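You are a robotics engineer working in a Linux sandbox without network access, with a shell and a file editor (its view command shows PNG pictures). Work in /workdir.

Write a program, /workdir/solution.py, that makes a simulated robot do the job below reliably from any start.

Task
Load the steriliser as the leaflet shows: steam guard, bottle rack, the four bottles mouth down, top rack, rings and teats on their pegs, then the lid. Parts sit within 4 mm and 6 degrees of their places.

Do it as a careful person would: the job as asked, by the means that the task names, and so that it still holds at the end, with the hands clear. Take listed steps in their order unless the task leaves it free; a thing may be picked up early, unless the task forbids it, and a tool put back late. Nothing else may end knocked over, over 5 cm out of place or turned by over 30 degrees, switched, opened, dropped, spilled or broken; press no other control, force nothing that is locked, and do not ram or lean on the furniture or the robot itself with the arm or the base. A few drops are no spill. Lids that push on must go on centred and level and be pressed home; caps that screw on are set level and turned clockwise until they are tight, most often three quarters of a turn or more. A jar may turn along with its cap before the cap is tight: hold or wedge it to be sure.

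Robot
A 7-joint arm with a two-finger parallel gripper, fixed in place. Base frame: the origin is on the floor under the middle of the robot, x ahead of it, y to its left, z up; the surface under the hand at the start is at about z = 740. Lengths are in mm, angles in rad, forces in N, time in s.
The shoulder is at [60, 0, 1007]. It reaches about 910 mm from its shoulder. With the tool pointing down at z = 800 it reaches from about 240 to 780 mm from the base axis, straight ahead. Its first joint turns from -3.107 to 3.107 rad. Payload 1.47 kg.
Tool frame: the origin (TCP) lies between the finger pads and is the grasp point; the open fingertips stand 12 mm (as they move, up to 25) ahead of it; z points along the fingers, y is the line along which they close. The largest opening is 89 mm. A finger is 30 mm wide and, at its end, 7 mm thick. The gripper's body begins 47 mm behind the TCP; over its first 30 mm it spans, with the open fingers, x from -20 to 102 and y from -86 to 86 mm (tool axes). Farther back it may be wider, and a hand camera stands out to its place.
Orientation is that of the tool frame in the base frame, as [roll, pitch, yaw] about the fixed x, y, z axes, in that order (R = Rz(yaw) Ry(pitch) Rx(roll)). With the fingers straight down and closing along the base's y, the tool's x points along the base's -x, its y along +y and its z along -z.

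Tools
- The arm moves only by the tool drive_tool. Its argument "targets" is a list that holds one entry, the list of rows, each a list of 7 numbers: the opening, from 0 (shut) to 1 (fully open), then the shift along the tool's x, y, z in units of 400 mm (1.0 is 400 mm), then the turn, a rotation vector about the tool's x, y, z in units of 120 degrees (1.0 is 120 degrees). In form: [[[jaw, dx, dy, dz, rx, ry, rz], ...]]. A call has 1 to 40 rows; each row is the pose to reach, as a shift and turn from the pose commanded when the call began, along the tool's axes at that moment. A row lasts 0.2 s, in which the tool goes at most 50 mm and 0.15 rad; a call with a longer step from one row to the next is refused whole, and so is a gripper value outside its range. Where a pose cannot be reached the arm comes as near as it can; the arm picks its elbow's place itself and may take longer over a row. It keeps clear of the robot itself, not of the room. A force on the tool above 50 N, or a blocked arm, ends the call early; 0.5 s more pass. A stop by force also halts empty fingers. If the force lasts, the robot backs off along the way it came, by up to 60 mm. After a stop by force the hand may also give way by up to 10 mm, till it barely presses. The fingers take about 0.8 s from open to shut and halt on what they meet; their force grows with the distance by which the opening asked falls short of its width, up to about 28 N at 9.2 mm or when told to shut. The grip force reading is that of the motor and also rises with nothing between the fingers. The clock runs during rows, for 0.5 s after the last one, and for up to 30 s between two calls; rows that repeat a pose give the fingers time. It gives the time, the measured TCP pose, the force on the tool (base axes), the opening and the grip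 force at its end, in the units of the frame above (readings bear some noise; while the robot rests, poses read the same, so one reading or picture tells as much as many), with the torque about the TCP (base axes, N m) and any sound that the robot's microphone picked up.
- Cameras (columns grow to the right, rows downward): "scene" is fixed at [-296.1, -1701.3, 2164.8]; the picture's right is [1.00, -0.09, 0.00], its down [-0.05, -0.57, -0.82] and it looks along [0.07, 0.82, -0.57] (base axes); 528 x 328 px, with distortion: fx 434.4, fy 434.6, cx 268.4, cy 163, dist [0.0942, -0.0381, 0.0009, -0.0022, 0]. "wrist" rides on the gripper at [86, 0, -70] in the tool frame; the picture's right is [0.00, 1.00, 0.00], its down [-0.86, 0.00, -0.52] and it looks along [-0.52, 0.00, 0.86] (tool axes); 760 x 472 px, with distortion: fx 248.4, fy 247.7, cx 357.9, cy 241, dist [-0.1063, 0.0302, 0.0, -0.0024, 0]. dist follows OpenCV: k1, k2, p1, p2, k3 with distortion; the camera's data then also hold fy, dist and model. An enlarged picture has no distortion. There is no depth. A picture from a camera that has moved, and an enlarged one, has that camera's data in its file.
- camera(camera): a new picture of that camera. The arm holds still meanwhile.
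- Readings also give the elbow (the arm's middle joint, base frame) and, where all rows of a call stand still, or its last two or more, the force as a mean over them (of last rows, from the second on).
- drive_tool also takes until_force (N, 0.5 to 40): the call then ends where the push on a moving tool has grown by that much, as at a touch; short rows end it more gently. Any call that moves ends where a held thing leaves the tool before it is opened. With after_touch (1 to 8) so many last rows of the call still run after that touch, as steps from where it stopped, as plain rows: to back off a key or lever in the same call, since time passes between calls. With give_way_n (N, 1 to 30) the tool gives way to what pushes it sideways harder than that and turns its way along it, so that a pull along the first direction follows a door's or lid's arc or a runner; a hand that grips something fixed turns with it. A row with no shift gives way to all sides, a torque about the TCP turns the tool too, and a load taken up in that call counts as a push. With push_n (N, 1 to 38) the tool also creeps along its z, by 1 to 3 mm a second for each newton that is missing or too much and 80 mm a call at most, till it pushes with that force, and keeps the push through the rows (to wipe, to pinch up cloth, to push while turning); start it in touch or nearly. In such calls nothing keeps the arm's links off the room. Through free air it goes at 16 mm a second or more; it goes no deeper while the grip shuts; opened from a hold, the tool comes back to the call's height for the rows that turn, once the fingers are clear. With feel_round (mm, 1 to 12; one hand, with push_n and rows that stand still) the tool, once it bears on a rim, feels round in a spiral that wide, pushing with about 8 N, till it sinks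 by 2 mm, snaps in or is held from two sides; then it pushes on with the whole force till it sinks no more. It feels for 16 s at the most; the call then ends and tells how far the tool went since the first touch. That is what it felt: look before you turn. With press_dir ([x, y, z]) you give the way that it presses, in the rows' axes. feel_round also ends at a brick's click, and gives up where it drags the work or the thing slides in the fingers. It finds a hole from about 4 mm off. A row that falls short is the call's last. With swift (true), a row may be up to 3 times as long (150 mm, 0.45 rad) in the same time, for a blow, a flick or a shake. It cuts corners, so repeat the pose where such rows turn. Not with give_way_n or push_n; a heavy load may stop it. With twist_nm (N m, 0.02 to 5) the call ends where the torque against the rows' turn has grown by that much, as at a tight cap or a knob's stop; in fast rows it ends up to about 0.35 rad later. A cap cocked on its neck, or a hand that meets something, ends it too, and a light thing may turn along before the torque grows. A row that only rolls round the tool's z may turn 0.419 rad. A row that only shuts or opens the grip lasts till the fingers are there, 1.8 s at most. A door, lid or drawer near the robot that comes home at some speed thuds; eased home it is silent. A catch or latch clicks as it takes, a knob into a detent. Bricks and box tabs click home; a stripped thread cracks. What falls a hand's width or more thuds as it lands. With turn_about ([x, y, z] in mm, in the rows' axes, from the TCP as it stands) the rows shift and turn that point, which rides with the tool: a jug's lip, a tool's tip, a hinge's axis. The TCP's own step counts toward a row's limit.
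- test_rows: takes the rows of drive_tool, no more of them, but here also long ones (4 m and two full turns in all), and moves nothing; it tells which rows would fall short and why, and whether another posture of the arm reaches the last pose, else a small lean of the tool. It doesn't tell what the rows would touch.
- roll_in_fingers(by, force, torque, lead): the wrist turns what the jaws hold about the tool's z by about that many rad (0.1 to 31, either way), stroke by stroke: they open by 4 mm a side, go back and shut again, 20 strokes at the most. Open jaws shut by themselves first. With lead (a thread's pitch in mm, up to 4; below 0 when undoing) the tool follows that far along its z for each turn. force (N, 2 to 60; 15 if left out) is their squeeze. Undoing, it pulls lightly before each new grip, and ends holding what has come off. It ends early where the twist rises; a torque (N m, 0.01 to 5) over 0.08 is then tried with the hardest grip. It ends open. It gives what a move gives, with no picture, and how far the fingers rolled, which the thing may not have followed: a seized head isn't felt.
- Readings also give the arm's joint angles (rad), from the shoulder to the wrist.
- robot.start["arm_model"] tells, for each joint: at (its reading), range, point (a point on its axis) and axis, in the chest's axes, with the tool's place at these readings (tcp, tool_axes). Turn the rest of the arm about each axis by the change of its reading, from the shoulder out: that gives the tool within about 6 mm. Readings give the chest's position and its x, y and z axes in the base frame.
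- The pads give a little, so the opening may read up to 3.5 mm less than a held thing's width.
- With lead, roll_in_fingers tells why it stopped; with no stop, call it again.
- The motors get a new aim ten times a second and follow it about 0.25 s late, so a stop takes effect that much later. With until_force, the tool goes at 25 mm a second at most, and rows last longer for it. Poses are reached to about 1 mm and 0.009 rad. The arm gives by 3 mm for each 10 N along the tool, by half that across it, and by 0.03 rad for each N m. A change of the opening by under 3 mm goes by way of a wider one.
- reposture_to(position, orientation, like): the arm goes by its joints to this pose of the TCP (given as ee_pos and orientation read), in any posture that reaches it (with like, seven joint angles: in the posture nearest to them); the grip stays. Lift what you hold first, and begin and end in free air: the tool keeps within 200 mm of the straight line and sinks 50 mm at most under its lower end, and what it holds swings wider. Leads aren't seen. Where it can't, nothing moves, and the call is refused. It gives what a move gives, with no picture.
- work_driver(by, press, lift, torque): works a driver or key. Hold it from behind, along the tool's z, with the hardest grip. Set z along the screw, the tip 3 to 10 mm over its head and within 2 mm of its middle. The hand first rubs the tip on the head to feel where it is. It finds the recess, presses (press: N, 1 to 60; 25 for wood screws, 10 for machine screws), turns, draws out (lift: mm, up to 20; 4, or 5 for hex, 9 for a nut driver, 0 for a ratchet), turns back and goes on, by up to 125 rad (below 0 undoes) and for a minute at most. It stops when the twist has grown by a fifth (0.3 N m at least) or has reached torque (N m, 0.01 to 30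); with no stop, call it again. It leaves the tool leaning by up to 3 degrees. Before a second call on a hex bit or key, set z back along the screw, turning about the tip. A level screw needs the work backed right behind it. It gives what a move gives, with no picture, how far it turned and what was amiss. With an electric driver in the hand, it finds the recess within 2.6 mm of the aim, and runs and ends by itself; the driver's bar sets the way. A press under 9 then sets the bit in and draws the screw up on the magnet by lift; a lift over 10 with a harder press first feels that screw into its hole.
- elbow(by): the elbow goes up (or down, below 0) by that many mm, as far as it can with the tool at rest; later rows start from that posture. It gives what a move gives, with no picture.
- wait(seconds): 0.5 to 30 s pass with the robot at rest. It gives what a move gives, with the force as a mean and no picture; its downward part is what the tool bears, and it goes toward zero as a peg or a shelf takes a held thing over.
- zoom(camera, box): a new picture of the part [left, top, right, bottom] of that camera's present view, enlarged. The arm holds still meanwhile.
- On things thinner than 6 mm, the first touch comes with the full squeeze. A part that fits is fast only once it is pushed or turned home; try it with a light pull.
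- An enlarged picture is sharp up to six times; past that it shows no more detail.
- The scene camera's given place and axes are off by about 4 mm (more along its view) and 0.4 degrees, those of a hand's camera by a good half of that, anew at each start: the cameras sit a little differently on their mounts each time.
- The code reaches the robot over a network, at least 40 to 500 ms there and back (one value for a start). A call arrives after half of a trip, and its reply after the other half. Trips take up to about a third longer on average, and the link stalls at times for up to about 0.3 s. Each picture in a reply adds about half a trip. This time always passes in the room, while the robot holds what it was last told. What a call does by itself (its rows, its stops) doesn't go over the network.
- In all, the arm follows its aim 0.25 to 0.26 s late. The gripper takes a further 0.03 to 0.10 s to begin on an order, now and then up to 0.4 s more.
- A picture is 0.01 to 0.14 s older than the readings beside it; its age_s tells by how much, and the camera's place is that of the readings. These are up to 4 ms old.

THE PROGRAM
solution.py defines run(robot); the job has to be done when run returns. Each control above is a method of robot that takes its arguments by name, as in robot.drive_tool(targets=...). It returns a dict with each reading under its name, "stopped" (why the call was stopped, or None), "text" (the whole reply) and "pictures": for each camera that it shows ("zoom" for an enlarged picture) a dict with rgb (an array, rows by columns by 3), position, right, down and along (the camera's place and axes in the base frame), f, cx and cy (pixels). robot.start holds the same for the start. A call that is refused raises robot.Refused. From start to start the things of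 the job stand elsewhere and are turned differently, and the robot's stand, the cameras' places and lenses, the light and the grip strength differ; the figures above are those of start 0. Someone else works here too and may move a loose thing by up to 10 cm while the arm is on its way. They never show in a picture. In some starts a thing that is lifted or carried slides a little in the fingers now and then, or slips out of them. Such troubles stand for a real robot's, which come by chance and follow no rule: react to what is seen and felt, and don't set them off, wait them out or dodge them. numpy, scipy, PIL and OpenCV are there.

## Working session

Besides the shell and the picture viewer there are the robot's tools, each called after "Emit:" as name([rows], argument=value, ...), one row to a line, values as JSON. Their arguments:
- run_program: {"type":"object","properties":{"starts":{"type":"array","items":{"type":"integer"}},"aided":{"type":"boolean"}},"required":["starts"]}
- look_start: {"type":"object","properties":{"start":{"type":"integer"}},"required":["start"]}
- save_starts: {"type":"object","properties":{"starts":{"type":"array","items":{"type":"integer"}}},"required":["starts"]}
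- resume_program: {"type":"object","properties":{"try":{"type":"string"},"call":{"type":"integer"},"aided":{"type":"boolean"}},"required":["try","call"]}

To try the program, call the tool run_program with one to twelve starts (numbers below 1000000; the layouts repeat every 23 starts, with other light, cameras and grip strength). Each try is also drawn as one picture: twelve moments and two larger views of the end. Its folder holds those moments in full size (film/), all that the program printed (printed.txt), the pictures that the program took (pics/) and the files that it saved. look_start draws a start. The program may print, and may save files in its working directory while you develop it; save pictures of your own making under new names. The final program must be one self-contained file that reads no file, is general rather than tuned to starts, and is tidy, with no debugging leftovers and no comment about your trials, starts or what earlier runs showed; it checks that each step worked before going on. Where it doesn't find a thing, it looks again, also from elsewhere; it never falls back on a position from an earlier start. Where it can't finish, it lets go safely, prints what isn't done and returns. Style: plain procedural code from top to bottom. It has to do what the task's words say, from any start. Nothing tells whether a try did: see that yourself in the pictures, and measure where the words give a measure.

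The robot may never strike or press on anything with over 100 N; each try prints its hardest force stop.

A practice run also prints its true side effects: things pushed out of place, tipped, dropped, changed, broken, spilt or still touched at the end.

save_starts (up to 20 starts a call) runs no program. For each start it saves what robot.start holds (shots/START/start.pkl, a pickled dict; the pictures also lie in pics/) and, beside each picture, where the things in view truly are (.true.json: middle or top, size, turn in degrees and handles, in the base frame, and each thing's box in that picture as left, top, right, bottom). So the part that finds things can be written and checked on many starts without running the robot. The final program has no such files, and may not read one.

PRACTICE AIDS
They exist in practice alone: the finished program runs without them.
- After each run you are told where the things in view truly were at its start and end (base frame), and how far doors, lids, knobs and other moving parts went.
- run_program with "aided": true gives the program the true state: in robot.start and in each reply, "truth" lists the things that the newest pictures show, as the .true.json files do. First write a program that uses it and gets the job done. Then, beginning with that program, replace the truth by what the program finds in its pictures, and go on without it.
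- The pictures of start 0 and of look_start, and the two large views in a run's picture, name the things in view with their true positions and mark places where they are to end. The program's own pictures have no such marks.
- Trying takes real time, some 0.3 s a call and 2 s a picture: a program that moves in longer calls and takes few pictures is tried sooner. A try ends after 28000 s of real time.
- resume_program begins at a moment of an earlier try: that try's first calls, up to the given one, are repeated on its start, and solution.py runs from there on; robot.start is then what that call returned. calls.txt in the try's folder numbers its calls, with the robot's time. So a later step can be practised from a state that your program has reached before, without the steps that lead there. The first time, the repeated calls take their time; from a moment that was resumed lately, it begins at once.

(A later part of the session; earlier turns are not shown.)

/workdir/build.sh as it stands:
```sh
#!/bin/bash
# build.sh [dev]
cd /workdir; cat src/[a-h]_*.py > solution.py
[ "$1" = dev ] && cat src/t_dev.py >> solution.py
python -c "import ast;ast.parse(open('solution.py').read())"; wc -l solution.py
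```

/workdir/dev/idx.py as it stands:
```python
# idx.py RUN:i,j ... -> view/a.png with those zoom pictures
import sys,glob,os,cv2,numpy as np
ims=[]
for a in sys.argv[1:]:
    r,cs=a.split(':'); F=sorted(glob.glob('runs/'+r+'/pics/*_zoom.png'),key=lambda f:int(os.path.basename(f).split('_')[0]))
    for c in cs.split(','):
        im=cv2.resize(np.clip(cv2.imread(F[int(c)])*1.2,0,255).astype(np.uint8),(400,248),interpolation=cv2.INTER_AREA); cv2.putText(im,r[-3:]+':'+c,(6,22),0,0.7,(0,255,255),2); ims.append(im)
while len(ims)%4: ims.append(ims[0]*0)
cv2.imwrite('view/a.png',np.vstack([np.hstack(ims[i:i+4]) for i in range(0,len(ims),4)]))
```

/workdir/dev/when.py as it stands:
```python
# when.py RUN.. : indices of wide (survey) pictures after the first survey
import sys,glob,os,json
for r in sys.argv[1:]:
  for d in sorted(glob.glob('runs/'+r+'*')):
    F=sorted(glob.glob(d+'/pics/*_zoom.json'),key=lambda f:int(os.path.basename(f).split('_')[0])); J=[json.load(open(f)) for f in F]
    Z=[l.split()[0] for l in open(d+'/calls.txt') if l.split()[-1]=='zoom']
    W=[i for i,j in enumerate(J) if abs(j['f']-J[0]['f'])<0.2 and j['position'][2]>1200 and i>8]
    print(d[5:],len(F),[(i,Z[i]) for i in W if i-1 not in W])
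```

Emit:
run_program(starts=[144,145,146,147,148,149,150,151,152,153,154])

```text
start 144: the program ran to its end; ended at 926 s after 683 calls; force stops 0; side effects: none; picture: runs/034_start144/film.png
truly, at the start (base frame, mm): steriliser base middle [379.0, 450.0, 769.0], turned -131.0 degrees; steam guard middle [303.0, 676.0, 753.0], turned 133.0 degrees; bottle rack middle [128.0, 534.0, 817.0], turned -45.0 degrees; top rack middle [4.0, 658.0, 761.0], turned -45.0 degrees; steriliser lid middle [144.0, 780.0, 848.0], turned -45.0 degrees; washed bottle middle [563.0, 494.0, 796.0], turned 51.0 degrees; washed ring middle [652.0, 367.0, 750.0], turned 85.0 degrees; washed bottle middle [296.0, 306.0, 796.0], turned 122.0 degrees; washed ring middle [658.0, 163.0, 754.0], turned -48.0 degrees; washed teat middle [419.0, 303.0, 762.0], turned -127.0 degrees; washed bottle middle [752.0, 145.0, 796.0], turned 166.0 degrees; washed ring middle [673.0, -6.0, 750.0], turned -65.0 degrees; washed teat middle [458.0, 264.0, 762.0], turned 174.0 degrees; washed bottle middle [800.0, 348.0, 796.0], turned 73.0 degrees; washed ring middle [541.0, 338.0, 754.0], turned -46.0 degrees; washed teat middle [487.0, 84.0, 758.0], turned -1.0 degrees
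truly, at the end (base frame, mm): steriliser base middle [379.0, 450.0, 769.0], turned -131.0 degrees; bottle rack middle [380.0, 449.0, 863.0], turned -41.0 degrees; top rack middle [380.0, 449.0, 929.0], turned -132.0 degrees; steriliser lid middle [381.0, 450.0, 894.0], turned -41.0 degrees; washed bottle middle [441.0, 454.0, 851.0], turned 16.0 degrees; washed ring middle [447.0, 452.0, 926.0], turned 139.0 degrees; washed teat middle [418.0, 490.0, 934.0], turned -176.0 degrees; washed bottle middle [322.0, 445.0, 851.0], turned 104.0 degrees; washed ring middle [384.0, 383.0, 926.0], turned -7.0 degrees; washed teat middle [423.0, 412.0, 934.0], turned -44.0 degrees; washed ring middle [315.0, 446.0, 926.0], turned 18.0 degrees; washed teat middle [341.0, 487.0, 934.0], turned -162.0 degrees; washed bottle middle [385.0, 392.0, 851.0], turned 145.0 degrees; washed ring middle [377.0, 514.0, 926.0], turned -4.0 degrees; washed teat middle [343.0, 408.0, 934.0], turned 118.0 degrees

start 145: the program ran to its end; ended at 1159 s after 909 calls; force stops 0; side effects: none; picture: runs/034_start145/film.png
truly, at the start (base frame, mm): steriliser base middle [346.0, 308.0, 769.0], turned 116.0 degrees; steam guard middle [274.0, 571.0, 753.0], turned -69.0 degrees; bottle rack middle [163.0, 428.0, 817.0], turned -45.0 degrees; top rack middle [39.0, 552.0, 761.0], turned -45.0 degrees; steriliser lid middle [179.0, 674.0, 848.0], turned -45.0 degrees; washed bottle middle [545.0, 221.0, 800.0], turned -101.0 degrees; washed ring middle [548.0, 428.0, 750.0], turned 9.0 degrees; washed teat middle [500.0, 148.0, 762.0], turned -118.0 degrees; washed bottle middle [618.0, 370.0, 796.0], turned 141.0 degrees; washed ring middle [687.0, 254.0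, 750.0], turned 13.0 degrees; washed teat middle [539.0, -86.0, 758.0], turned 25.0 degrees; washed bottle middle [718.0, -35.0, 796.0], turned -138.0 degrees; washed ring middle [403.0, 73.0, 750.0], turned 108.0 degrees; washed bottle middle [857.0, 226.0, 796.0], turned 140.0 degrees; washed ring middle [478.0, -24.0, 750.0], turned 80.0 degrees; washed teat middle [612.0, 15.0, 762.0], turned -171.0 degrees
truly, at the end (base frame, mm): steriliser base middle [346.0, 308.0, 769.0], turned 116.0 degrees; bottle rack middle [347.0, 310.0, 863.0], turned -64.0 degrees; top rack middle [347.0, 310.0, 929.0], turned -154.0 degrees; steriliser lid middle [210.0, 641.0, 852.0], turned -52.0 degrees; washed ring middle [283.0, 332.0, 926.0], turned -39.0 degrees; washed teat middle [396.0, 334.0, 934.0], turned -33.0 degrees; washed bottle middle [404.0, 290.0, 851.0], turned 82.0 degrees; washed ring middle [325.0, 247.0, 926.0], turned 33.0 degrees; washed teat middle [296.0, 286.0, 934.0], turned 149.0 degrees; washed bottle middle [292.0, 329.0, 851.0], turned -118.0 degrees; washed ring middle [410.0, 288.0, 926.0], turned 44.0 degrees; washed teat middle [370.0, 260.0, 934.0], turned 147.0 degrees; washed bottle middle [327.0, 255.0, 851.0], turned -170.0 degrees; washed ring middle [368.0, 373.0, 926.0], turned 124.0 degrees; washed teat middle [323.0, 358.0, 934.0], turned -132.0 degrees
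Not done: lid (0 of 1 loaded)

start 146: the program ran to its end; ended at 930 s after 697 calls; force stops 0; side effects: none; picture: runs/034_start146/film.png
truly, at the start (base frame, mm): steriliser base middle [605.0, 126.0, 769.0], turned -12.0 degrees; steam guard middle [680.0, 358.0, 753.0], turned 85.0 degrees; bottle rack middle [470.0, 357.0, 817.0], turned -91.0 degrees; top rack middle [472.0, 533.0, 761.0], turned -91.0 degrees; steriliser lid middle [657.0, 517.0, 848.0], turned -91.0 degrees; washed bottle middle [390.0, 100.0, 796.0], turned -58.0 degrees; washed ring middle [570.0, -54.0, 754.0], turned -86.0 degrees; washed teat middle [445.0, 181.0, 758.0], turned -68.0 degrees; washed bottle middle [617.0, -169.0, 800.0], turned 152.0 degrees; washed ring middle [474.0, -143.0, 754.0], turned 103.0 degrees; washed teat middle [455.0, -346.0, 758.0], turned 90.0 degrees; washed bottle middle [385.0, -288.0, 796.0], turned -107.0 degrees; washed ring middle [749.0, -139.0, 750.0], turned -38.0 degrees; washed teat middle [697.0, -240.0, 758.0], turned -119.0 degrees; washed bottle middle [742.0, -398.0, 796.0], turned 67.0 degrees; washed ring middle [390.0, -141.0, 750.0], turned -47.0 degrees
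truly, at the end (base frame, mm): steriliser base middle [605.0, 126.0, 769.0], turned -12.0 degrees; bottle rack middle [606.0, 125.0, 863.0], turned -102.0 degrees; top rack middle [606.0, 125.0, 929.0], turned 167.0 degrees; steriliser lid middle [606.0, 127.0, 894.0], turned -102.0 degrees; washed ring middle [551.0, 90.0, 926.0], turned -106.0 degrees; washed teat middle [660.0, 112.0, 934.0], turned -82.0 degrees; washed bottle middle [558.0, 93.0, 851.0], turned -154.0 degrees; washed ring middle [663.0, 159.0, 926.0], turned 72.0 degrees; washed teat middle [554.0, 138.0, 934.0], turned -150.0 degrees; washed bottle middle [639.0, 75.0, 851.0], turned -94.0 degrees; washed ring middle [642.0, 68.0, 926.0], turned -10.0 degrees; washed teat middle [620.0, 179.0, 934.0], turned -105.0 degrees; washed ring middle [572.0, 181.0, 926.0], turned -13.0 degrees; washed teat middle [594.0, 71.0, 934.0], turned 152.0 degrees

start 147: the program ran to its end; ended at 762 s after 643 calls; force stops 0; side effects: none; picture: runs/034_start147/film.png
truly, at the start (base frame, mm): steriliser base middle [428.0, 75.0, 769.0], turned 76.0 degrees; steam guard middle [627.0, 28.0, 749.0], turned 113.0 degrees; bottle rack middle [408.0, 292.0, 817.0], turned -90.0 degrees; top rack middle [409.0, 468.0, 761.0], turned -90.0 degrees; steriliser lid middle [590.0, 344.0, 848.0], turned -95.0 degrees; washed bottle middle [523.0, -269.0, 800.0], turned -140.0 degrees; washed ring middle [336.0, -215.0, 750.0], turned -18.0 degrees; washed teat middle [508.0, -184.0, 762.0], turned 49.0 degrees; washed bottle middle [696.0, -421.0, 796.0], turned 152.0 degrees; washed ring middle [676.0, -65.0, 750.0], turned 13.0 degrees; washed teat middle [476.0, -469.0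, 758.0], turned 2.0 degrees; washed bottle middle [417.0, -87.0, 800.0], turned 132.0 degrees; washed ring middle [419.0, -280.0, 754.0], turned -150.0 degrees; washed teat middle [325.0, -116.0, 758.0], turned 72.0 degrees; washed bottle middle [706.0, -238.0, 796.0], turned -117.0 degrees; washed ring middle [441.0, -167.0, 754.0], turned 169.0 degrees
truly, at the end (base frame, mm): steriliser base middle [428.0, 75.0, 769.0], turned 76.0 degrees; bottle rack middle [428.0, 74.0, 863.0], turned -104.0 degrees; top rack middle [428.0, 74.0, 929.0], turned 166.0 degrees; steriliser lid middle [429.0, 74.0, 894.0], turned -104.0 degrees; washed bottle middle [397.0, 124.0, 851.0], turned -130.0 degrees; washed ring middle [461.0, 17.0, 926.0], turned 4.0 degrees; washed teat middle [373.0, 88.0, 934.0], turned 155.0 degrees; washed bottle middle [458.0, 23.0, 851.0], turned 145.0 degrees; washed ring middle [485.0, 108.0, 926.0], turned -7.0 degrees; washed teat middle [481.0, 60.0, 934.0], turned 107.0 degrees; washed bottle middle [377.0, 43.0, 851.0], turned 178.0 degrees; washed ring middle [371.0, 41.0, 926.0], turned -109.0 degrees; washed teat middle [442.0, 127.0, 934.0], turned 88.0 degrees; washed ring middle [394.0, 130.0, 926.0], turned -133.0 degrees; washed teat middle [415.0, 21.0, 934.0], turned 20.0 degrees

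start 148: the program ran to its end; ended at 1071 s after 785 calls; force stops 0; side effects: none; picture: runs/034_start148/film.png
truly, at the start (base frame, mm): steriliser base middle [435.0, 380.0, 769.0], turned -51.0 degrees; steam guard middle [594.0, 440.0, 749.0], turned -42.0 degrees; bottle rack middle [204.0, 472.0, 817.0], turned -42.0 degrees; top rack middle [73.0, 590.0, 761.0], turned -42.0 degrees; steriliser lid middle [207.0, 719.0, 848.0], turned -42.0 degrees; washed bottle middle [589.0, 302.0, 800.0], turned -45.0 degrees; washed ring middle [268.0, 289.0, 750.0], turned -160.0 degrees; washed teat middle [465.0, 205.0, 762.0], turned -145.0 degrees; washed bottle middle [720.0, 272.0, 796.0], turned 32.0 degrees; washed ring middle [643.0, 143.0, 754.0], turned -18.0 degrees; washed teat middle [445.0, 128.0, 758.0], turned 142.0 degrees; washed bottle middle [536.0, 240.0, 800.0], turned -85.0 degrees; washed ring middle [527.0, 145.0, 754.0], turned -139.0 degrees; washed teat middle [759.0, 168.0, 762.0], turned -47.0 degrees; washed bottle middle [644.0, 25.0, 800.0], turned 67.0 degrees; washed ring middle [733.0, 93.0, 754.0], turned 103.0 degrees
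truly, at the end (base frame, mm): steriliser base middle [381.0, 341.0, 769.0], turned -51.0 degrees; bottle rack middle [381.0, 342.0, 863.0], turned -51.0 degrees; top rack middle [381.0, 343.0, 929.0], turned -141.0 degrees; steriliser lid middle [381.0, 343.0, 894.0], turned -51.0 degrees; washed bottle middle [439.0, 336.0, 851.0], turned -84.0 degrees; washed ring middle [447.0, 337.0, 926.0], turned 78.0 degrees; washed teat middle [423.0, 378.0, 934.0], turned -82.0 degrees; washed bottle middle [376.0, 284.0, 851.0], turned 95.0 degrees; washed ring middle [314.0, 350.0, 926.0], turned 46.0 degrees; washed teat middle [339.0, 310.0, 934.0], turned 164.0 degrees; washed ring middle [387.0, 410.0, 926.0], turned -177.0 degrees; washed teat middle [416.0, 300.0, 934.0], turned -87.0 degrees; washed ring middle [374.0, 277.0, 926.0], turned 53.0 degrees; washed teat middle [346.0, 385.0, 934.0], turned 148.0 degrees

start 149: the program ran to its end; ended at 1078 s after 679 calls; force stops 0; side effects: none; picture: runs/034_start149/film.png
truly, at the start (base frame, mm): steriliser base middle [483.0, 84.0, 769.0], turned -89.0 degrees; steam guard middle [522.0, 334.0, 753.0], turned -125.0 degrees; bottle rack middle [373.0, 308.0, 817.0], turned -88.0 degrees; top rack middle [367.0, 484.0, 761.0], turned -88.0 degrees; steriliser lid middle [552.0, 477.0, 848.0], turned -88.0 degrees; washed bottle middle [633.0, -14.0, 796.0], turned 127.0 degrees; washed ring middle [274.0, -230.0, 750.0], turned -82.0 degrees; washed teat middle [323.0, 150.0, 758.0], turned -71.0 degrees; washed bottle middle [410.0, -185.0, 800.0], turned 123.0 degrees; washed ring middle [653.0, -201.0, 750.0], turned -20.0 degrees; washed teat middle [329.0, 25.0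, 758.0], turned 64.0 degrees; washed bottle middle [371.0, -329.0, 800.0], turned -169.0 degrees; washed ring middle [461.0, -445.0, 750.0], turned 178.0 degrees; washed bottle middle [290.0, -327.0, 796.0], turned -154.0 degrees; washed ring middle [719.0, -294.0, 750.0], turned 150.0 degrees; washed teat middle [644.0, -96.0, 758.0], turned -148.0 degrees
truly, at the end (base frame, mm): steriliser base middle [483.0, 84.0, 769.0], turned -89.0 degrees; bottle rack middle [482.0, 84.0, 863.0], turned -89.0 degrees; top rack middle [482.0, 84.0, 929.0], turned 180.0 degrees; steriliser lid middle [483.0, 84.0, 894.0], turned -89.0 degrees; washed bottle middle [524.0, 43.0, 851.0], turned 87.0 degrees; washed ring middle [435.0, 38.0, 926.0], turned -77.0 degrees; washed teat middle [482.0, 30.0, 934.0], turned -131.0 degrees; washed bottle middle [439.0, 127.0, 851.0], turned 147.0 degrees; washed ring middle [434.0, 131.0, 926.0], turned 16.0 degrees; washed teat middle [537.0, 85.0, 934.0], turned -175.0 degrees; washed ring middle [529.0, 131.0, 926.0], turned -169.0 degrees; washed teat middle [483.0, 140.0, 934.0], turned 47.0 degrees; washed bottle middle [440.0, 42.0, 851.0], turned -51.0 degrees; washed ring middle [529.0, 37.0, 926.0], turned -167.0 degrees; washed teat middle [426.0, 86.0, 934.0], turned -64.0 degrees

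start 150: the program ran to its end; ended at 992 s after 709 calls; force stops 0; side effects: none; picture: runs/034_start150/film.png
truly, at the start (base frame, mm): steriliser base middle [683.0, 77.0, 769.0], turned -85.0 degrees; steam guard middle [635.0, 306.0, 753.0], turned -147.0 degrees; bottle rack middle [468.0, 287.0, 817.0], turned -90.0 degrees; top rack middle [468.0, 463.0, 761.0], turned -90.0 degrees; steriliser lid middle [653.0, 450.0, 848.0], turned -90.0 degrees; washed bottle middle [431.0, 15.0, 796.0], turned -170.0 degrees; washed ring middle [382.0, -216.0, 750.0], turned -18.0 degrees; washed teat middle [544.0, -428.0, 758.0], turned 72.0 degrees; washed bottle middle [514.0, -109.0, 800.0], turned 25.0 degrees; washed ring middle [502.0, 135.0, 750.0], turned -108.0 degrees; washed teat middle [369.0, -72.0, 758.0], turned -154.0 degrees; washed bottle middle [631.0, -440.0, 796.0], turned 160.0 degrees; washed ring middle [708.0, -74.0, 750.0], turned 23.0 degrees; washed teat middle [444.0, -201.0, 762.0], turned 32.0 degrees; washed bottle middle [792.0, -335.0, 796.0], turned 180.0 degrees; washed ring middle [722.0, -194.0, 750.0], turned 132.0 degrees
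truly, at the end (base frame, mm): steriliser base middle [683.0, 77.0, 769.0], turned -85.0 degrees; bottle rack middle [682.0, 78.0, 863.0], turned -85.0 degrees; top rack middle [682.0, 79.0, 929.0], turned -175.0 degrees; steriliser lid middle [684.0, 76.0, 894.0], turned -85.0 degrees; washed bottle middle [727.0, 39.0, 851.0], turned 153.0 degrees; washed ring middle [638.0, 28.0, 926.0], turned -26.0 degrees; washed teat middle [686.0, 24.0, 934.0], turned 102.0 degrees; washed ring middle [631.0, 122.0, 926.0], turned -114.0 degrees; washed teat middle [736.0, 85.0, 934.0], turned 170.0 degrees; washed bottle middle [644.0, 33.0, 851.0], turned -116.0 degrees; washed ring middle [724.0, 130.0, 926.0], turned 40.0 degrees; washed teat middle [678.0, 134.0, 934.0], turned 73.0 degrees; washed bottle middle [637.0, 118.0, 851.0], turned -170.0 degrees; washed ring middle [732.0, 35.0, 926.0], turned -175.0 degrees; washed teat middle [626.0, 75.0, 934.0], turned 4.0 degrees

start 151: the program ran to its end; ended at 1029 s after 744 calls; force stops 0; side effects: none; picture: runs/034_start151/film.png
truly, at the start (base frame, mm): steriliser base middle [385.0, 489.0, 769.0], turned -55.0 degrees; steam guard middle [275.0, 627.0, 753.0], turned 26.0 degrees; bottle rack middle [128.0, 534.0, 817.0], turned -45.0 degrees; top rack middle [4.0, 658.0, 761.0], turned -45.0 degrees; steriliser lid middle [144.0, 780.0, 848.0], turned -45.0 degrees; washed bottle middle [598.0, 117.0, 800.0], turned -112.0 degrees; washed ring middle [432.0, 265.0, 754.0], turned 41.0 degrees; washed teat middle [652.0, 361.0, 758.0], turned 164.0 degrees; washed bottle middle [761.0, 366.0, 796.0], turned 140.0 degrees; washed ring middle [225.0, 364.0, 750.0], turned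 -179.0 degrees; washed teat middle [320.0, 193.0, 758.0], turned -138.0 degrees; washed bottle middle [537.0, 203.0, 800.0], turned -93.0 degrees; washed ring middle [270.0, 290.0, 750.0], turned 142.0 degrees; washed bottle middle [824.0, 172.0, 796.0], turned 150.0 degrees; washed ring middle [572.0, 435.0, 750.0], turned -99.0 degrees; washed teat middle [570.0, 286.0, 762.0], turned 79.0 degrees
truly, at the end (base frame, mm): steriliser base middle [385.0, 489.0, 769.0], turned -55.0 degrees; bottle rack middle [385.0, 488.0, 863.0], turned -55.0 degrees; top rack middle [385.0, 488.0, 929.0], turned -145.0 degrees; steriliser lid middle [144.0, 780.0, 848.0], turned -45.0 degrees; washed bottle middle [395.0, 547.0, 851.0], turned -66.0 degrees; washed ring middle [396.0, 552.0, 926.0], turned 49.0 degrees; washed teat middle [652.0, 361.0, 758.0], turned 164.0 degrees; washed bottle middle [444.0, 477.0, 851.0], turned 109.0 degrees; washed ring middle [450.0, 476.0, 926.0], turned 173.0 degrees; washed teat middle [320.0, 193.0, 758.0], turned -138.0 degrees; washed bottle middle [326.0, 498.0, 851.0], turned -95.0 degrees; washed ring middle [372.0, 423.0, 926.0], turned 87.0 degrees; washed teat middle [355.0, 534.0, 934.0], turned 127.0 degrees; washed bottle middle [374.0, 431.0, 851.0], turned -134.0 degrees; washed ring middle [319.0, 500.0, 926.0], turned -64.0 degrees; washed teat middle [415.0, 442.0, 934.0], turned 30.0 degrees
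Not done: teat (2 of 4 loaded)
Not done: lid (0 of 1 loaded)

start 152: the program ran to its end; ended at 1087 s after 695 calls; force stops 0; side effects: none; picture: runs/034_start152/film.png
truly, at the start (base frame, mm): steriliser base middle [573.0, 188.0, 769.0], turned -89.0 degrees; steam guard middle [582.0, 346.0, 753.0], turned 151.0 degrees; bottle rack middle [449.0, 386.0, 817.0], turned -90.0 degrees; top rack middle [449.0, 562.0, 761.0], turned -90.0 degrees; steriliser lid middle [632.0, 508.0, 848.0], turned -177.0 degrees; washed bottle middle [411.0, 234.0, 796.0], turned -149.0 degrees; washed ring middle [621.0, -363.0, 750.0], turned -172.0 degrees; washed bottle middle [734.0, -129.0, 796.0], turned 21.0 degrees; washed ring middle [537.0, -244.0, 754.0], turned 116.0 degrees; washed teat middle [371.0, 27.0, 758.0], turned 170.0 degrees; washed bottle middle [713.0, -45.0, 796.0], turned 92.0 degrees; washed ring middle [470.0, -8.0, 754.0], turned 108.0 degrees; washed teat middle [415.0, 100.0, 758.0], turned 110.0 degrees; washed bottle middle [585.0, 1.0, 800.0], turned -120.0 degrees; washed ring middle [478.0, -382.0, 750.0], turned -18.0 degrees; washed teat middle [370.0, -36.0, 758.0], turned 19.0 degrees
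truly, at the end (base frame, mm): steriliser base middle [573.0, 188.0, 769.0], turned -89.0 degrees; bottle rack middle [573.0, 189.0, 863.0], turned -89.0 degrees; top rack middle [573.0, 189.0, 929.0], turned -178.0 degrees; steriliser lid middle [574.0, 189.0, 894.0], turned -179.0 degrees; washed ring middle [527.0, 142.0, 926.0], turned -172.0 degrees; washed teat middle [518.0, 188.0, 934.0], turned -125.0 degrees; washed ring middle [618.0, 237.0, 926.0], turned 172.0 degrees; washed teat middle [574.0, 135.0, 934.0], turned 132.0 degrees; washed bottle middle [615.0, 149.0, 851.0], turned 88.0 degrees; washed ring middle [523.0, 235.0, 926.0], turned 128.0 degrees; washed teat middle [571.0, 245.0, 934.0], turned 173.0 degrees; washed bottle middle [531.0, 147.0, 851.0], turned -72.0 degrees; washed ring middle [623.0, 145.0, 926.0], turned 57.0 degrees; washed teat middle [627.0, 192.0, 934.0], turned 111.0 degrees

start 153: the program ran to its end; ended at 816 s after 671 calls; force stops 0; side effects: none; picture: runs/034_start153/film.png
truly, at the start (base frame, mm): steriliser base middle [361.0, 389.0, 769.0], turned -45.0 degrees; steam guard middle [304.0, 611.0, 753.0], turned 3.0 degrees; bottle rack middle [121.0, 458.0, 817.0], turned -50.0 degrees; top rack middle [7.0, 592.0, 761.0], turned -50.0 degrees; steriliser lid middle [156.0, 702.0, 848.0], turned -50.0 degrees; washed bottle middle [479.0, 491.0, 796.0], turned 16.0 degrees; washed ring middle [494.0, 258.0, 754.0], turned 3.0 degrees; washed teat middle [329.0, 245.0, 758.0], turned 129.0 degrees; washed bottle middle [626.0, 226.0, 800.0], turned -51.0 degrees; washed ring middle [663.0, 346.0, 750.0], turned 86.0 degrees; washed teat middle [265.0, 205.0, 758.0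], turned 157.0 degrees; washed bottle middle [730.0, 262.0, 796.0], turned -133.0 degrees; washed ring middle [366.0, 108.0, 750.0], turned 68.0 degrees; washed teat middle [577.0, 398.0, 758.0], turned -123.0 degrees; washed bottle middle [775.0, 81.0, 796.0], turned 83.0 degrees; washed ring middle [581.0, -87.0, 750.0], turned -169.0 degrees
truly, at the end (base frame, mm): steriliser base middle [360.0, 388.0, 769.0], turned -45.0 degrees; bottle rack middle [360.0, 389.0, 863.0], turned -45.0 degrees; top rack middle [360.0, 389.0, 929.0], turned 135.0 degrees; steriliser lid middle [360.0, 389.0, 894.0], turned -44.0 degrees; washed bottle middle [420.0, 388.0, 851.0], turned 12.0 degrees; washed ring middle [294.0, 389.0, 926.0], turned 35.0 degrees; washed teat middle [400.0, 428.0, 934.0], turned 162.0 degrees; washed ring middle [361.0, 455.0, 926.0], turned 73.0 degrees; washed teat middle [399.0, 349.0, 934.0], turned 153.0 degrees; washed ring middle [428.0, 388.0, 926.0], turned 111.0 degrees; washed teat middle [322.0, 429.0, 934.0], turned -105.0 degrees; washed bottle middle [359.0, 331.0, 851.0], turned 170.0 degrees; washed ring middle [360.0, 323.0, 926.0], turned -130.0 degrees; washed teat middle [322.0, 349.0, 934.0], turned -99.0 degrees

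start 154: the program ran to its end; ended at 954 s after 730 calls; force stops 0; side effects: none; picture: runs/034_start154/film.png
truly, at the start (base frame, mm): steriliser base middle [572.0, 71.0, 769.0], turned 165.0 degrees; steam guard middle [656.0, 253.0, 753.0], turned 57.0 degrees; bottle rack middle [418.0, 287.0, 817.0], turned -90.0 degrees; top rack middle [418.0, 463.0, 761.0], turned -90.0 degrees; steriliser lid middle [603.0, 450.0, 848.0], turned -90.0 degrees; washed bottle middle [717.0, -284.0, 796.0], turned 180.0 degrees; washed ring middle [347.0, 0.0, 750.0], turned 7.0 degrees; washed teat middle [336.0, -114.0, 758.0], turned 75.0 degrees; washed bottle middle [589.0, -217.0, 800.0], turned -115.0 degrees; washed ring middle [599.0, -142.0, 754.0], turned -166.0 degrees; washed bottle middle [412.0, 77.0, 796.0], turned 6.0 degrees; washed ring middle [492.0, -478.0, 750.0], turned 24.0 degrees; washed teat middle [512.0, -244.0, 762.0], turned 92.0 degrees; washed bottle middle [763.0, -395.0, 796.0], turned 87.0 degrees; washed ring middle [406.0, -194.0, 754.0], turned -81.0 degrees; washed teat middle [476.0, -185.0, 762.0], turned -176.0 degrees
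truly, at the end (base frame, mm): steriliser base middle [572.0, 71.0, 769.0], turned 165.0 degrees; bottle rack middle [571.0, 73.0, 863.0], turned -105.0 degrees; top rack middle [572.0, 73.0, 929.0], turned -105.0 degrees; steriliser lid middle [573.0, 71.0, 894.0], turned -105.0 degrees; washed ring middle [514.0, 40.0, 926.0], turned -45.0 degrees; washed teat middle [587.0, 127.0, 934.0], turned 103.0 degrees; washed bottle middle [520.0, 44.0, 851.0], turned -58.0 degrees; washed ring middle [604.0, 15.0, 926.0], turned -14.0 degrees; washed teat middle [518.0, 88.0, 934.0], turned -67.0 degrees; washed bottle middle [601.0, 21.0, 851.0], turned -33.0 degrees; washed ring middle [629.0, 106.0, 926.0], turned 21.0 degrees; washed teat middle [625.0, 60.0, 934.0], turned -175.0 degrees; washed ring middle [538.0, 132.0, 926.0], turned -58.0 degrees; washed teat middle [558.0, 20.0, 934.0], turned -156.0 degrees
```

```bash
cd /workdir
python dev/when.py 034; python dev/idx.py 034_start145:118,119,120,121,122,123,124,125,126,127,128,129,130,131,132,133
```

```text
034_start144 129 []
034_start145 191 [(16, '68'), (134, '698'), (146, '745'), (158, '788'), (170, '833'), (182, '878')]
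034_start146 138 [(60, '310')]
034_start147 125 []
034_start148 143 [(19, '92')]
034_start149 125 []
034_start150 140 [(65, '334')]
034_start151 160 [(105, '555'), (116, '593'), (127, '634'), (138, '671'), (149, '711')]
034_start152 139 [(72, '360')]
034_start153 125 []
034_start154 141 [(78, '407')]
```

View /workdir/view/a.png

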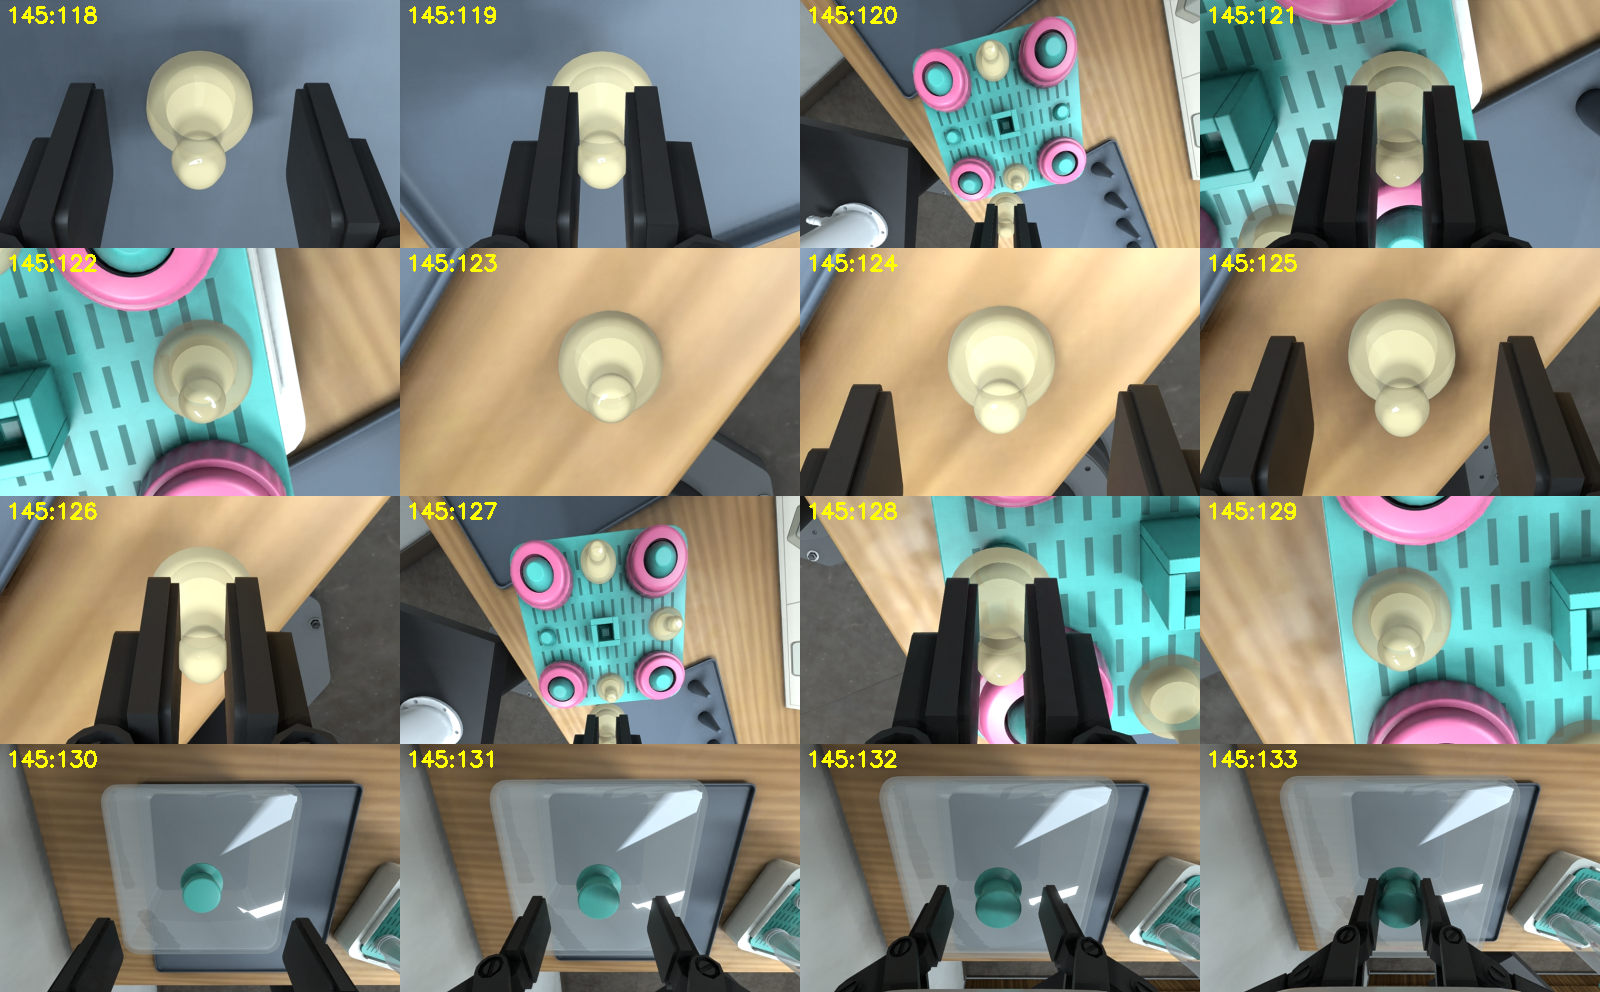

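```bash
cd /workdir; python dev/idx.py 034_start145:137,138,139,143,144,145,149,155; awk '$1>=686 && $1<=760' runs/034_start145/calls.txt | awk '{printf "%s %s %s; ", $1,$2,substr($4,1,5)}'
```

```text
686 850.6 drive; 687 852.0 drive; 688 853.1 wait; 689 854.5 drive; 690 855.5 wait; 691 855.6 zoom; 692 858.4 drive; 693 859.8 drive; 694 861.2 drive; 695 866.6 drive; 696 867.7 wait; 697 868.8 wait; 698 868.9 zoom; 699 870.6 drive; 700 871.7 wait; 701 871.9 zoom; 702 874.0 drive; 703 875.1 wait; 704 875.1 zoom; 705 877.2 drive; 706 878.3 wait; 707 878.4 zoom; 708 880.3 drive; 709 881.4 wait; 710 881.5 zoom; 711 884.9 drive; 712 886.0 wait; 713 887.1 wait; 714 887.2 zoom; 715 890.4 drive; 716 891.5 wait; 717 892.5 wait; 718 892.6 zoom; 719 895.3 drive; 720 896.4 wait; 721 896.5 zoom; 722 898.1 drive; 723 899.7 repos; 724 902.6 drive; 725 903.7 wait; 726 903.8 zoom; 727 912.5 drive; 728 913.5 wait; 729 914.6 wait; 730 914.7 zoom; 731 915.9 drive; 732 917.0 wait; 733 917.1 zoom; 734 918.9 drive; 735 919.6 drive; 736 920.5 drive; 737 921.2 drive; 738 922.0 drive; 739 924.3 drive; 740 925.4 wait; 741 925.5 zoom; 742 927.0 drive; 743 932.8 drive; 744 933.9 wait; 745 934.0 zoom; 746 936.2 drive; 747 937.3 wait; 748 938.4 wait; 749 938.5 zoom; 750 940.7 drive; 751 941.8 wait; 752 941.8 zoom; 753 943.7 drive; 754 944.8 wait; 755 945.9 wait; 756 945.9 zoom; 757 947.9 drive; 758 949.0 wait; 759 950.0 wait; 760 950.1 zoom; 
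```

View /workdir/view/a.png

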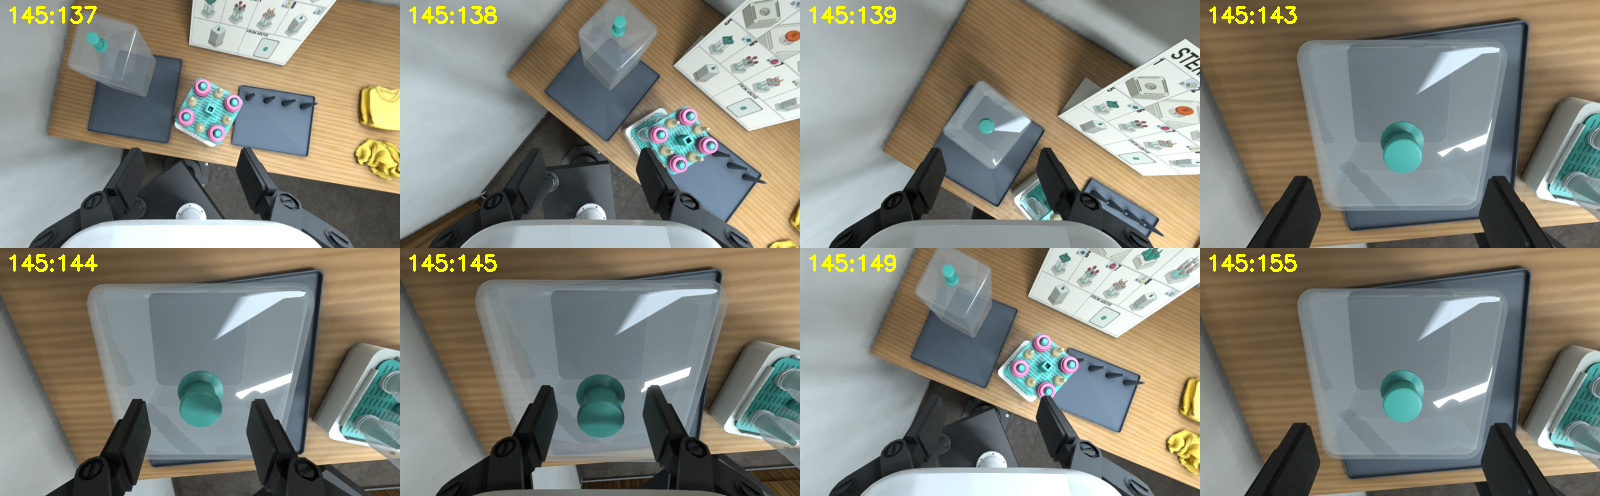

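```bash
cd /workdir; python dev/idx.py 034_start151:103,104,106,107,108,114,115,125,126,136,137,147; awk '$1>=545 && $1<=596' runs/034_start151/calls.txt | awk '{printf "%s %s %s; ", $1,$2,substr($4,1,5)}'
```

```text
545 665.4 drive; 546 666.1 drive; 547 668.3 drive; 548 669.3 drive; 549 670.7 drive; 550 672.4 drive; 551 673.4 wait; 552 673.5 zoom; 553 684.0 drive; 554 685.1 wait; 555 685.1 zoom; 556 687.0 drive; 557 688.1 wait; 558 688.1 zoom; 559 690.8 drive; 560 691.9 wait; 561 692.0 zoom; 562 693.7 drive; 563 694.8 wait; 564 694.9 zoom; 565 697.4 drive; 566 698.4 wait; 567 699.5 wait; 568 699.6 zoom; 569 703.4 drive; 570 704.5 wait; 571 705.5 wait; 572 705.6 zoom; 573 707.7 drive; 574 708.8 wait; 575 708.9 zoom; 576 712.0 drive; 577 713.0 wait; 578 714.1 wait; 579 714.2 zoom; 580 716.0 drive; 581 717.1 wait; 582 718.2 wait; 583 718.3 zoom; 584 730.6 drive; 585 731.7 wait; 586 731.7 zoom; 587 737.3 drive; 588 738.3 wait; 589 738.4 zoom; 590 754.5 drive; 591 755.6 wait; 592 756.7 wait; 593 756.8 zoom; 594 759.3 drive; 595 760.3 wait; 596 760.4 zoom; 
```

View /workdir/view/a.png

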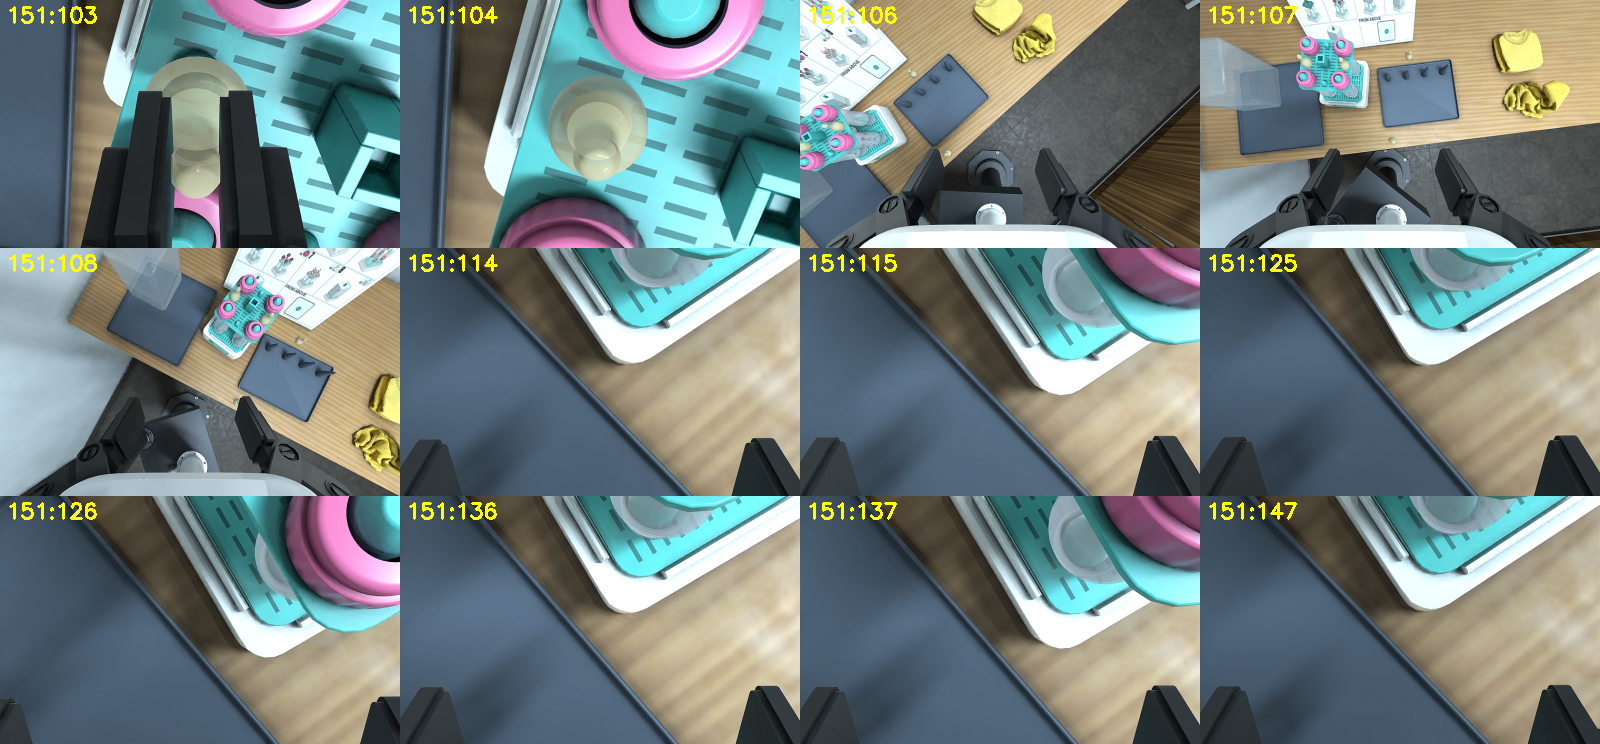

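```bash
cd /workdir; ./build.sh dev
```

```text
1506 solution.py
```

Emit:
run_program(starts=[151,145], aided=true)

```text
start 151: the program ran to its end; ended at 1110 s after 790 calls; force stops 0; side effects: none; picture: runs/035_start151/film.png
truly, at the start (base frame, mm): steriliser base middle [385.0, 489.0, 769.0], turned -55.0 degrees; steam guard middle [275.0, 627.0, 753.0], turned 26.0 degrees; bottle rack middle [128.0, 534.0, 817.0], turned -45.0 degrees; top rack middle [4.0, 658.0, 761.0], turned -45.0 degrees; steriliser lid middle [144.0, 780.0, 848.0], turned -45.0 degrees; washed bottle middle [598.0, 117.0, 800.0], turned -112.0 degrees; washed ring middle [432.0, 265.0, 754.0], turned 41.0 degrees; washed teat middle [652.0, 361.0, 758.0], turned 164.0 degrees; washed bottle middle [761.0, 366.0, 796.0], turned 140.0 degrees; washed ring middle [225.0, 364.0, 750.0], turned -179.0 degrees; washed teat middle [320.0, 193.0, 758.0], turned -138.0 degrees; washed bottle middle [537.0, 203.0, 800.0], turned -93.0 degrees; washed ring middle [270.0, 290.0, 750.0], turned 142.0 degrees; washed bottle middle [824.0, 172.0, 796.0], turned 150.0 degrees; washed ring middle [572.0, 435.0, 750.0], turned -99.0 degrees; washed teat middle [570.0, 286.0, 762.0], turned 79.0 degrees
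truly, at the end (base frame, mm): steriliser base middle [385.0, 489.0, 769.0], turned -55.0 degrees; bottle rack middle [386.0, 490.0, 863.0], turned -55.0 degrees; top rack middle [385.0, 490.0, 929.0], turned -55.0 degrees; steriliser lid middle [144.0, 780.0, 848.0], turned -45.0 degrees; washed ring middle [374.0, 424.0, 926.0], turned 125.0 degrees; washed teat middle [652.0, 361.0, 758.0], turned 164.0 degrees; washed bottle middle [444.0, 480.0, 851.0], turned -130.0 degrees; washed ring middle [449.0, 479.0, 926.0], turned 131.0 degrees; washed teat middle [320.0, 193.0, 758.0], turned -138.0 degrees; washed bottle middle [327.0, 500.0, 851.0], turned -96.0 degrees; washed ring middle [319.0, 502.0, 926.0], turned 165.0 degrees; washed teat middle [429.0, 522.0, 934.0], turned -172.0 degrees; washed bottle middle [376.0, 432.0, 851.0], turned -137.0 degrees; washed ring middle [396.0, 556.0, 926.0], turned -142.0 degrees; washed teat middle [339.0, 459.0, 934.0], turned 102.0 degrees
Not done: teat (2 of 4 loaded)
Not done: lid (0 of 1 loaded)

start 145: the program ran to its end; ended at 829 s after 654 calls; force stops 0; side effects: none; picture: runs/035_start145/film.png
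truly, at the start (base frame, mm): steriliser base middle [346.0, 308.0, 769.0], turned 116.0 degrees; steam guard middle [274.0, 571.0, 753.0], turned -69.0 degrees; bottle rack middle [163.0, 428.0, 817.0], turned -45.0 degrees; top rack middle [39.0, 552.0, 761.0], turned -45.0 degrees; steriliser lid middle [179.0, 674.0, 848.0], turned -45.0 degrees; washed bottle middle [545.0, 221.0, 800.0], turned -101.0 degrees; washed ring middle [548.0, 428.0, 750.0], turned 9.0 degrees; washed teat middle [500.0, 148.0, 762.0], turned -118.0 degrees; washed bottle middle [618.0, 370.0, 796.0], turned 141.0 degrees; washed ring middle [687.0, 254.0, 750.0], turned 13.0 degrees; washed teat middle [539.0, -86.0, 758.0], turned 25.0 degrees; washed bottle middle [718.0, -35.0, 796.0], turned -138.0 degrees; washed ring middle [403.0, 73.0, 750.0], turned 108.0 degrees; washed bottle middle [857.0, 226.0, 796.0], turned 140.0 degrees; washed ring middle [478.0, -24.0, 750.0], turned 80.0 degrees; washed teat middle [612.0, 15.0, 762.0], turned -171.0 degrees
truly, at the end (base frame, mm): steriliser base middle [346.0, 308.0, 769.0], turned 116.0 degrees; bottle rack middle [345.0, 309.0, 863.0], turned -64.0 degrees; top rack middle [345.0, 309.0, 929.0], turned -156.0 degrees; steriliser lid middle [346.0, 310.0, 894.0], turned -64.0 degrees; washed ring middle [284.0, 333.0, 926.0], turned 28.0 degrees; washed teat middle [295.0, 286.0, 934.0], turned -22.0 degrees; washed bottle middle [403.0, 288.0, 851.0], turned 80.0 degrees; washed ring middle [369.0, 371.0, 926.0], turned 37.0 degrees; washed teat middle [395.0, 330.0, 934.0], turned 150.0 degrees; washed ring middle [323.0, 247.0, 926.0], turned 126.0 degrees; washed teat middle [370.0, 259.0, 934.0], turned 151.0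 degrees; washed bottle middle [326.0, 253.0, 851.0], turned -168.0 degrees; washed ring middle [408.0, 286.0, 926.0], turned 106.0 degrees; washed teat middle [324.0, 360.0, 934.0], turned -135.0 degrees
```

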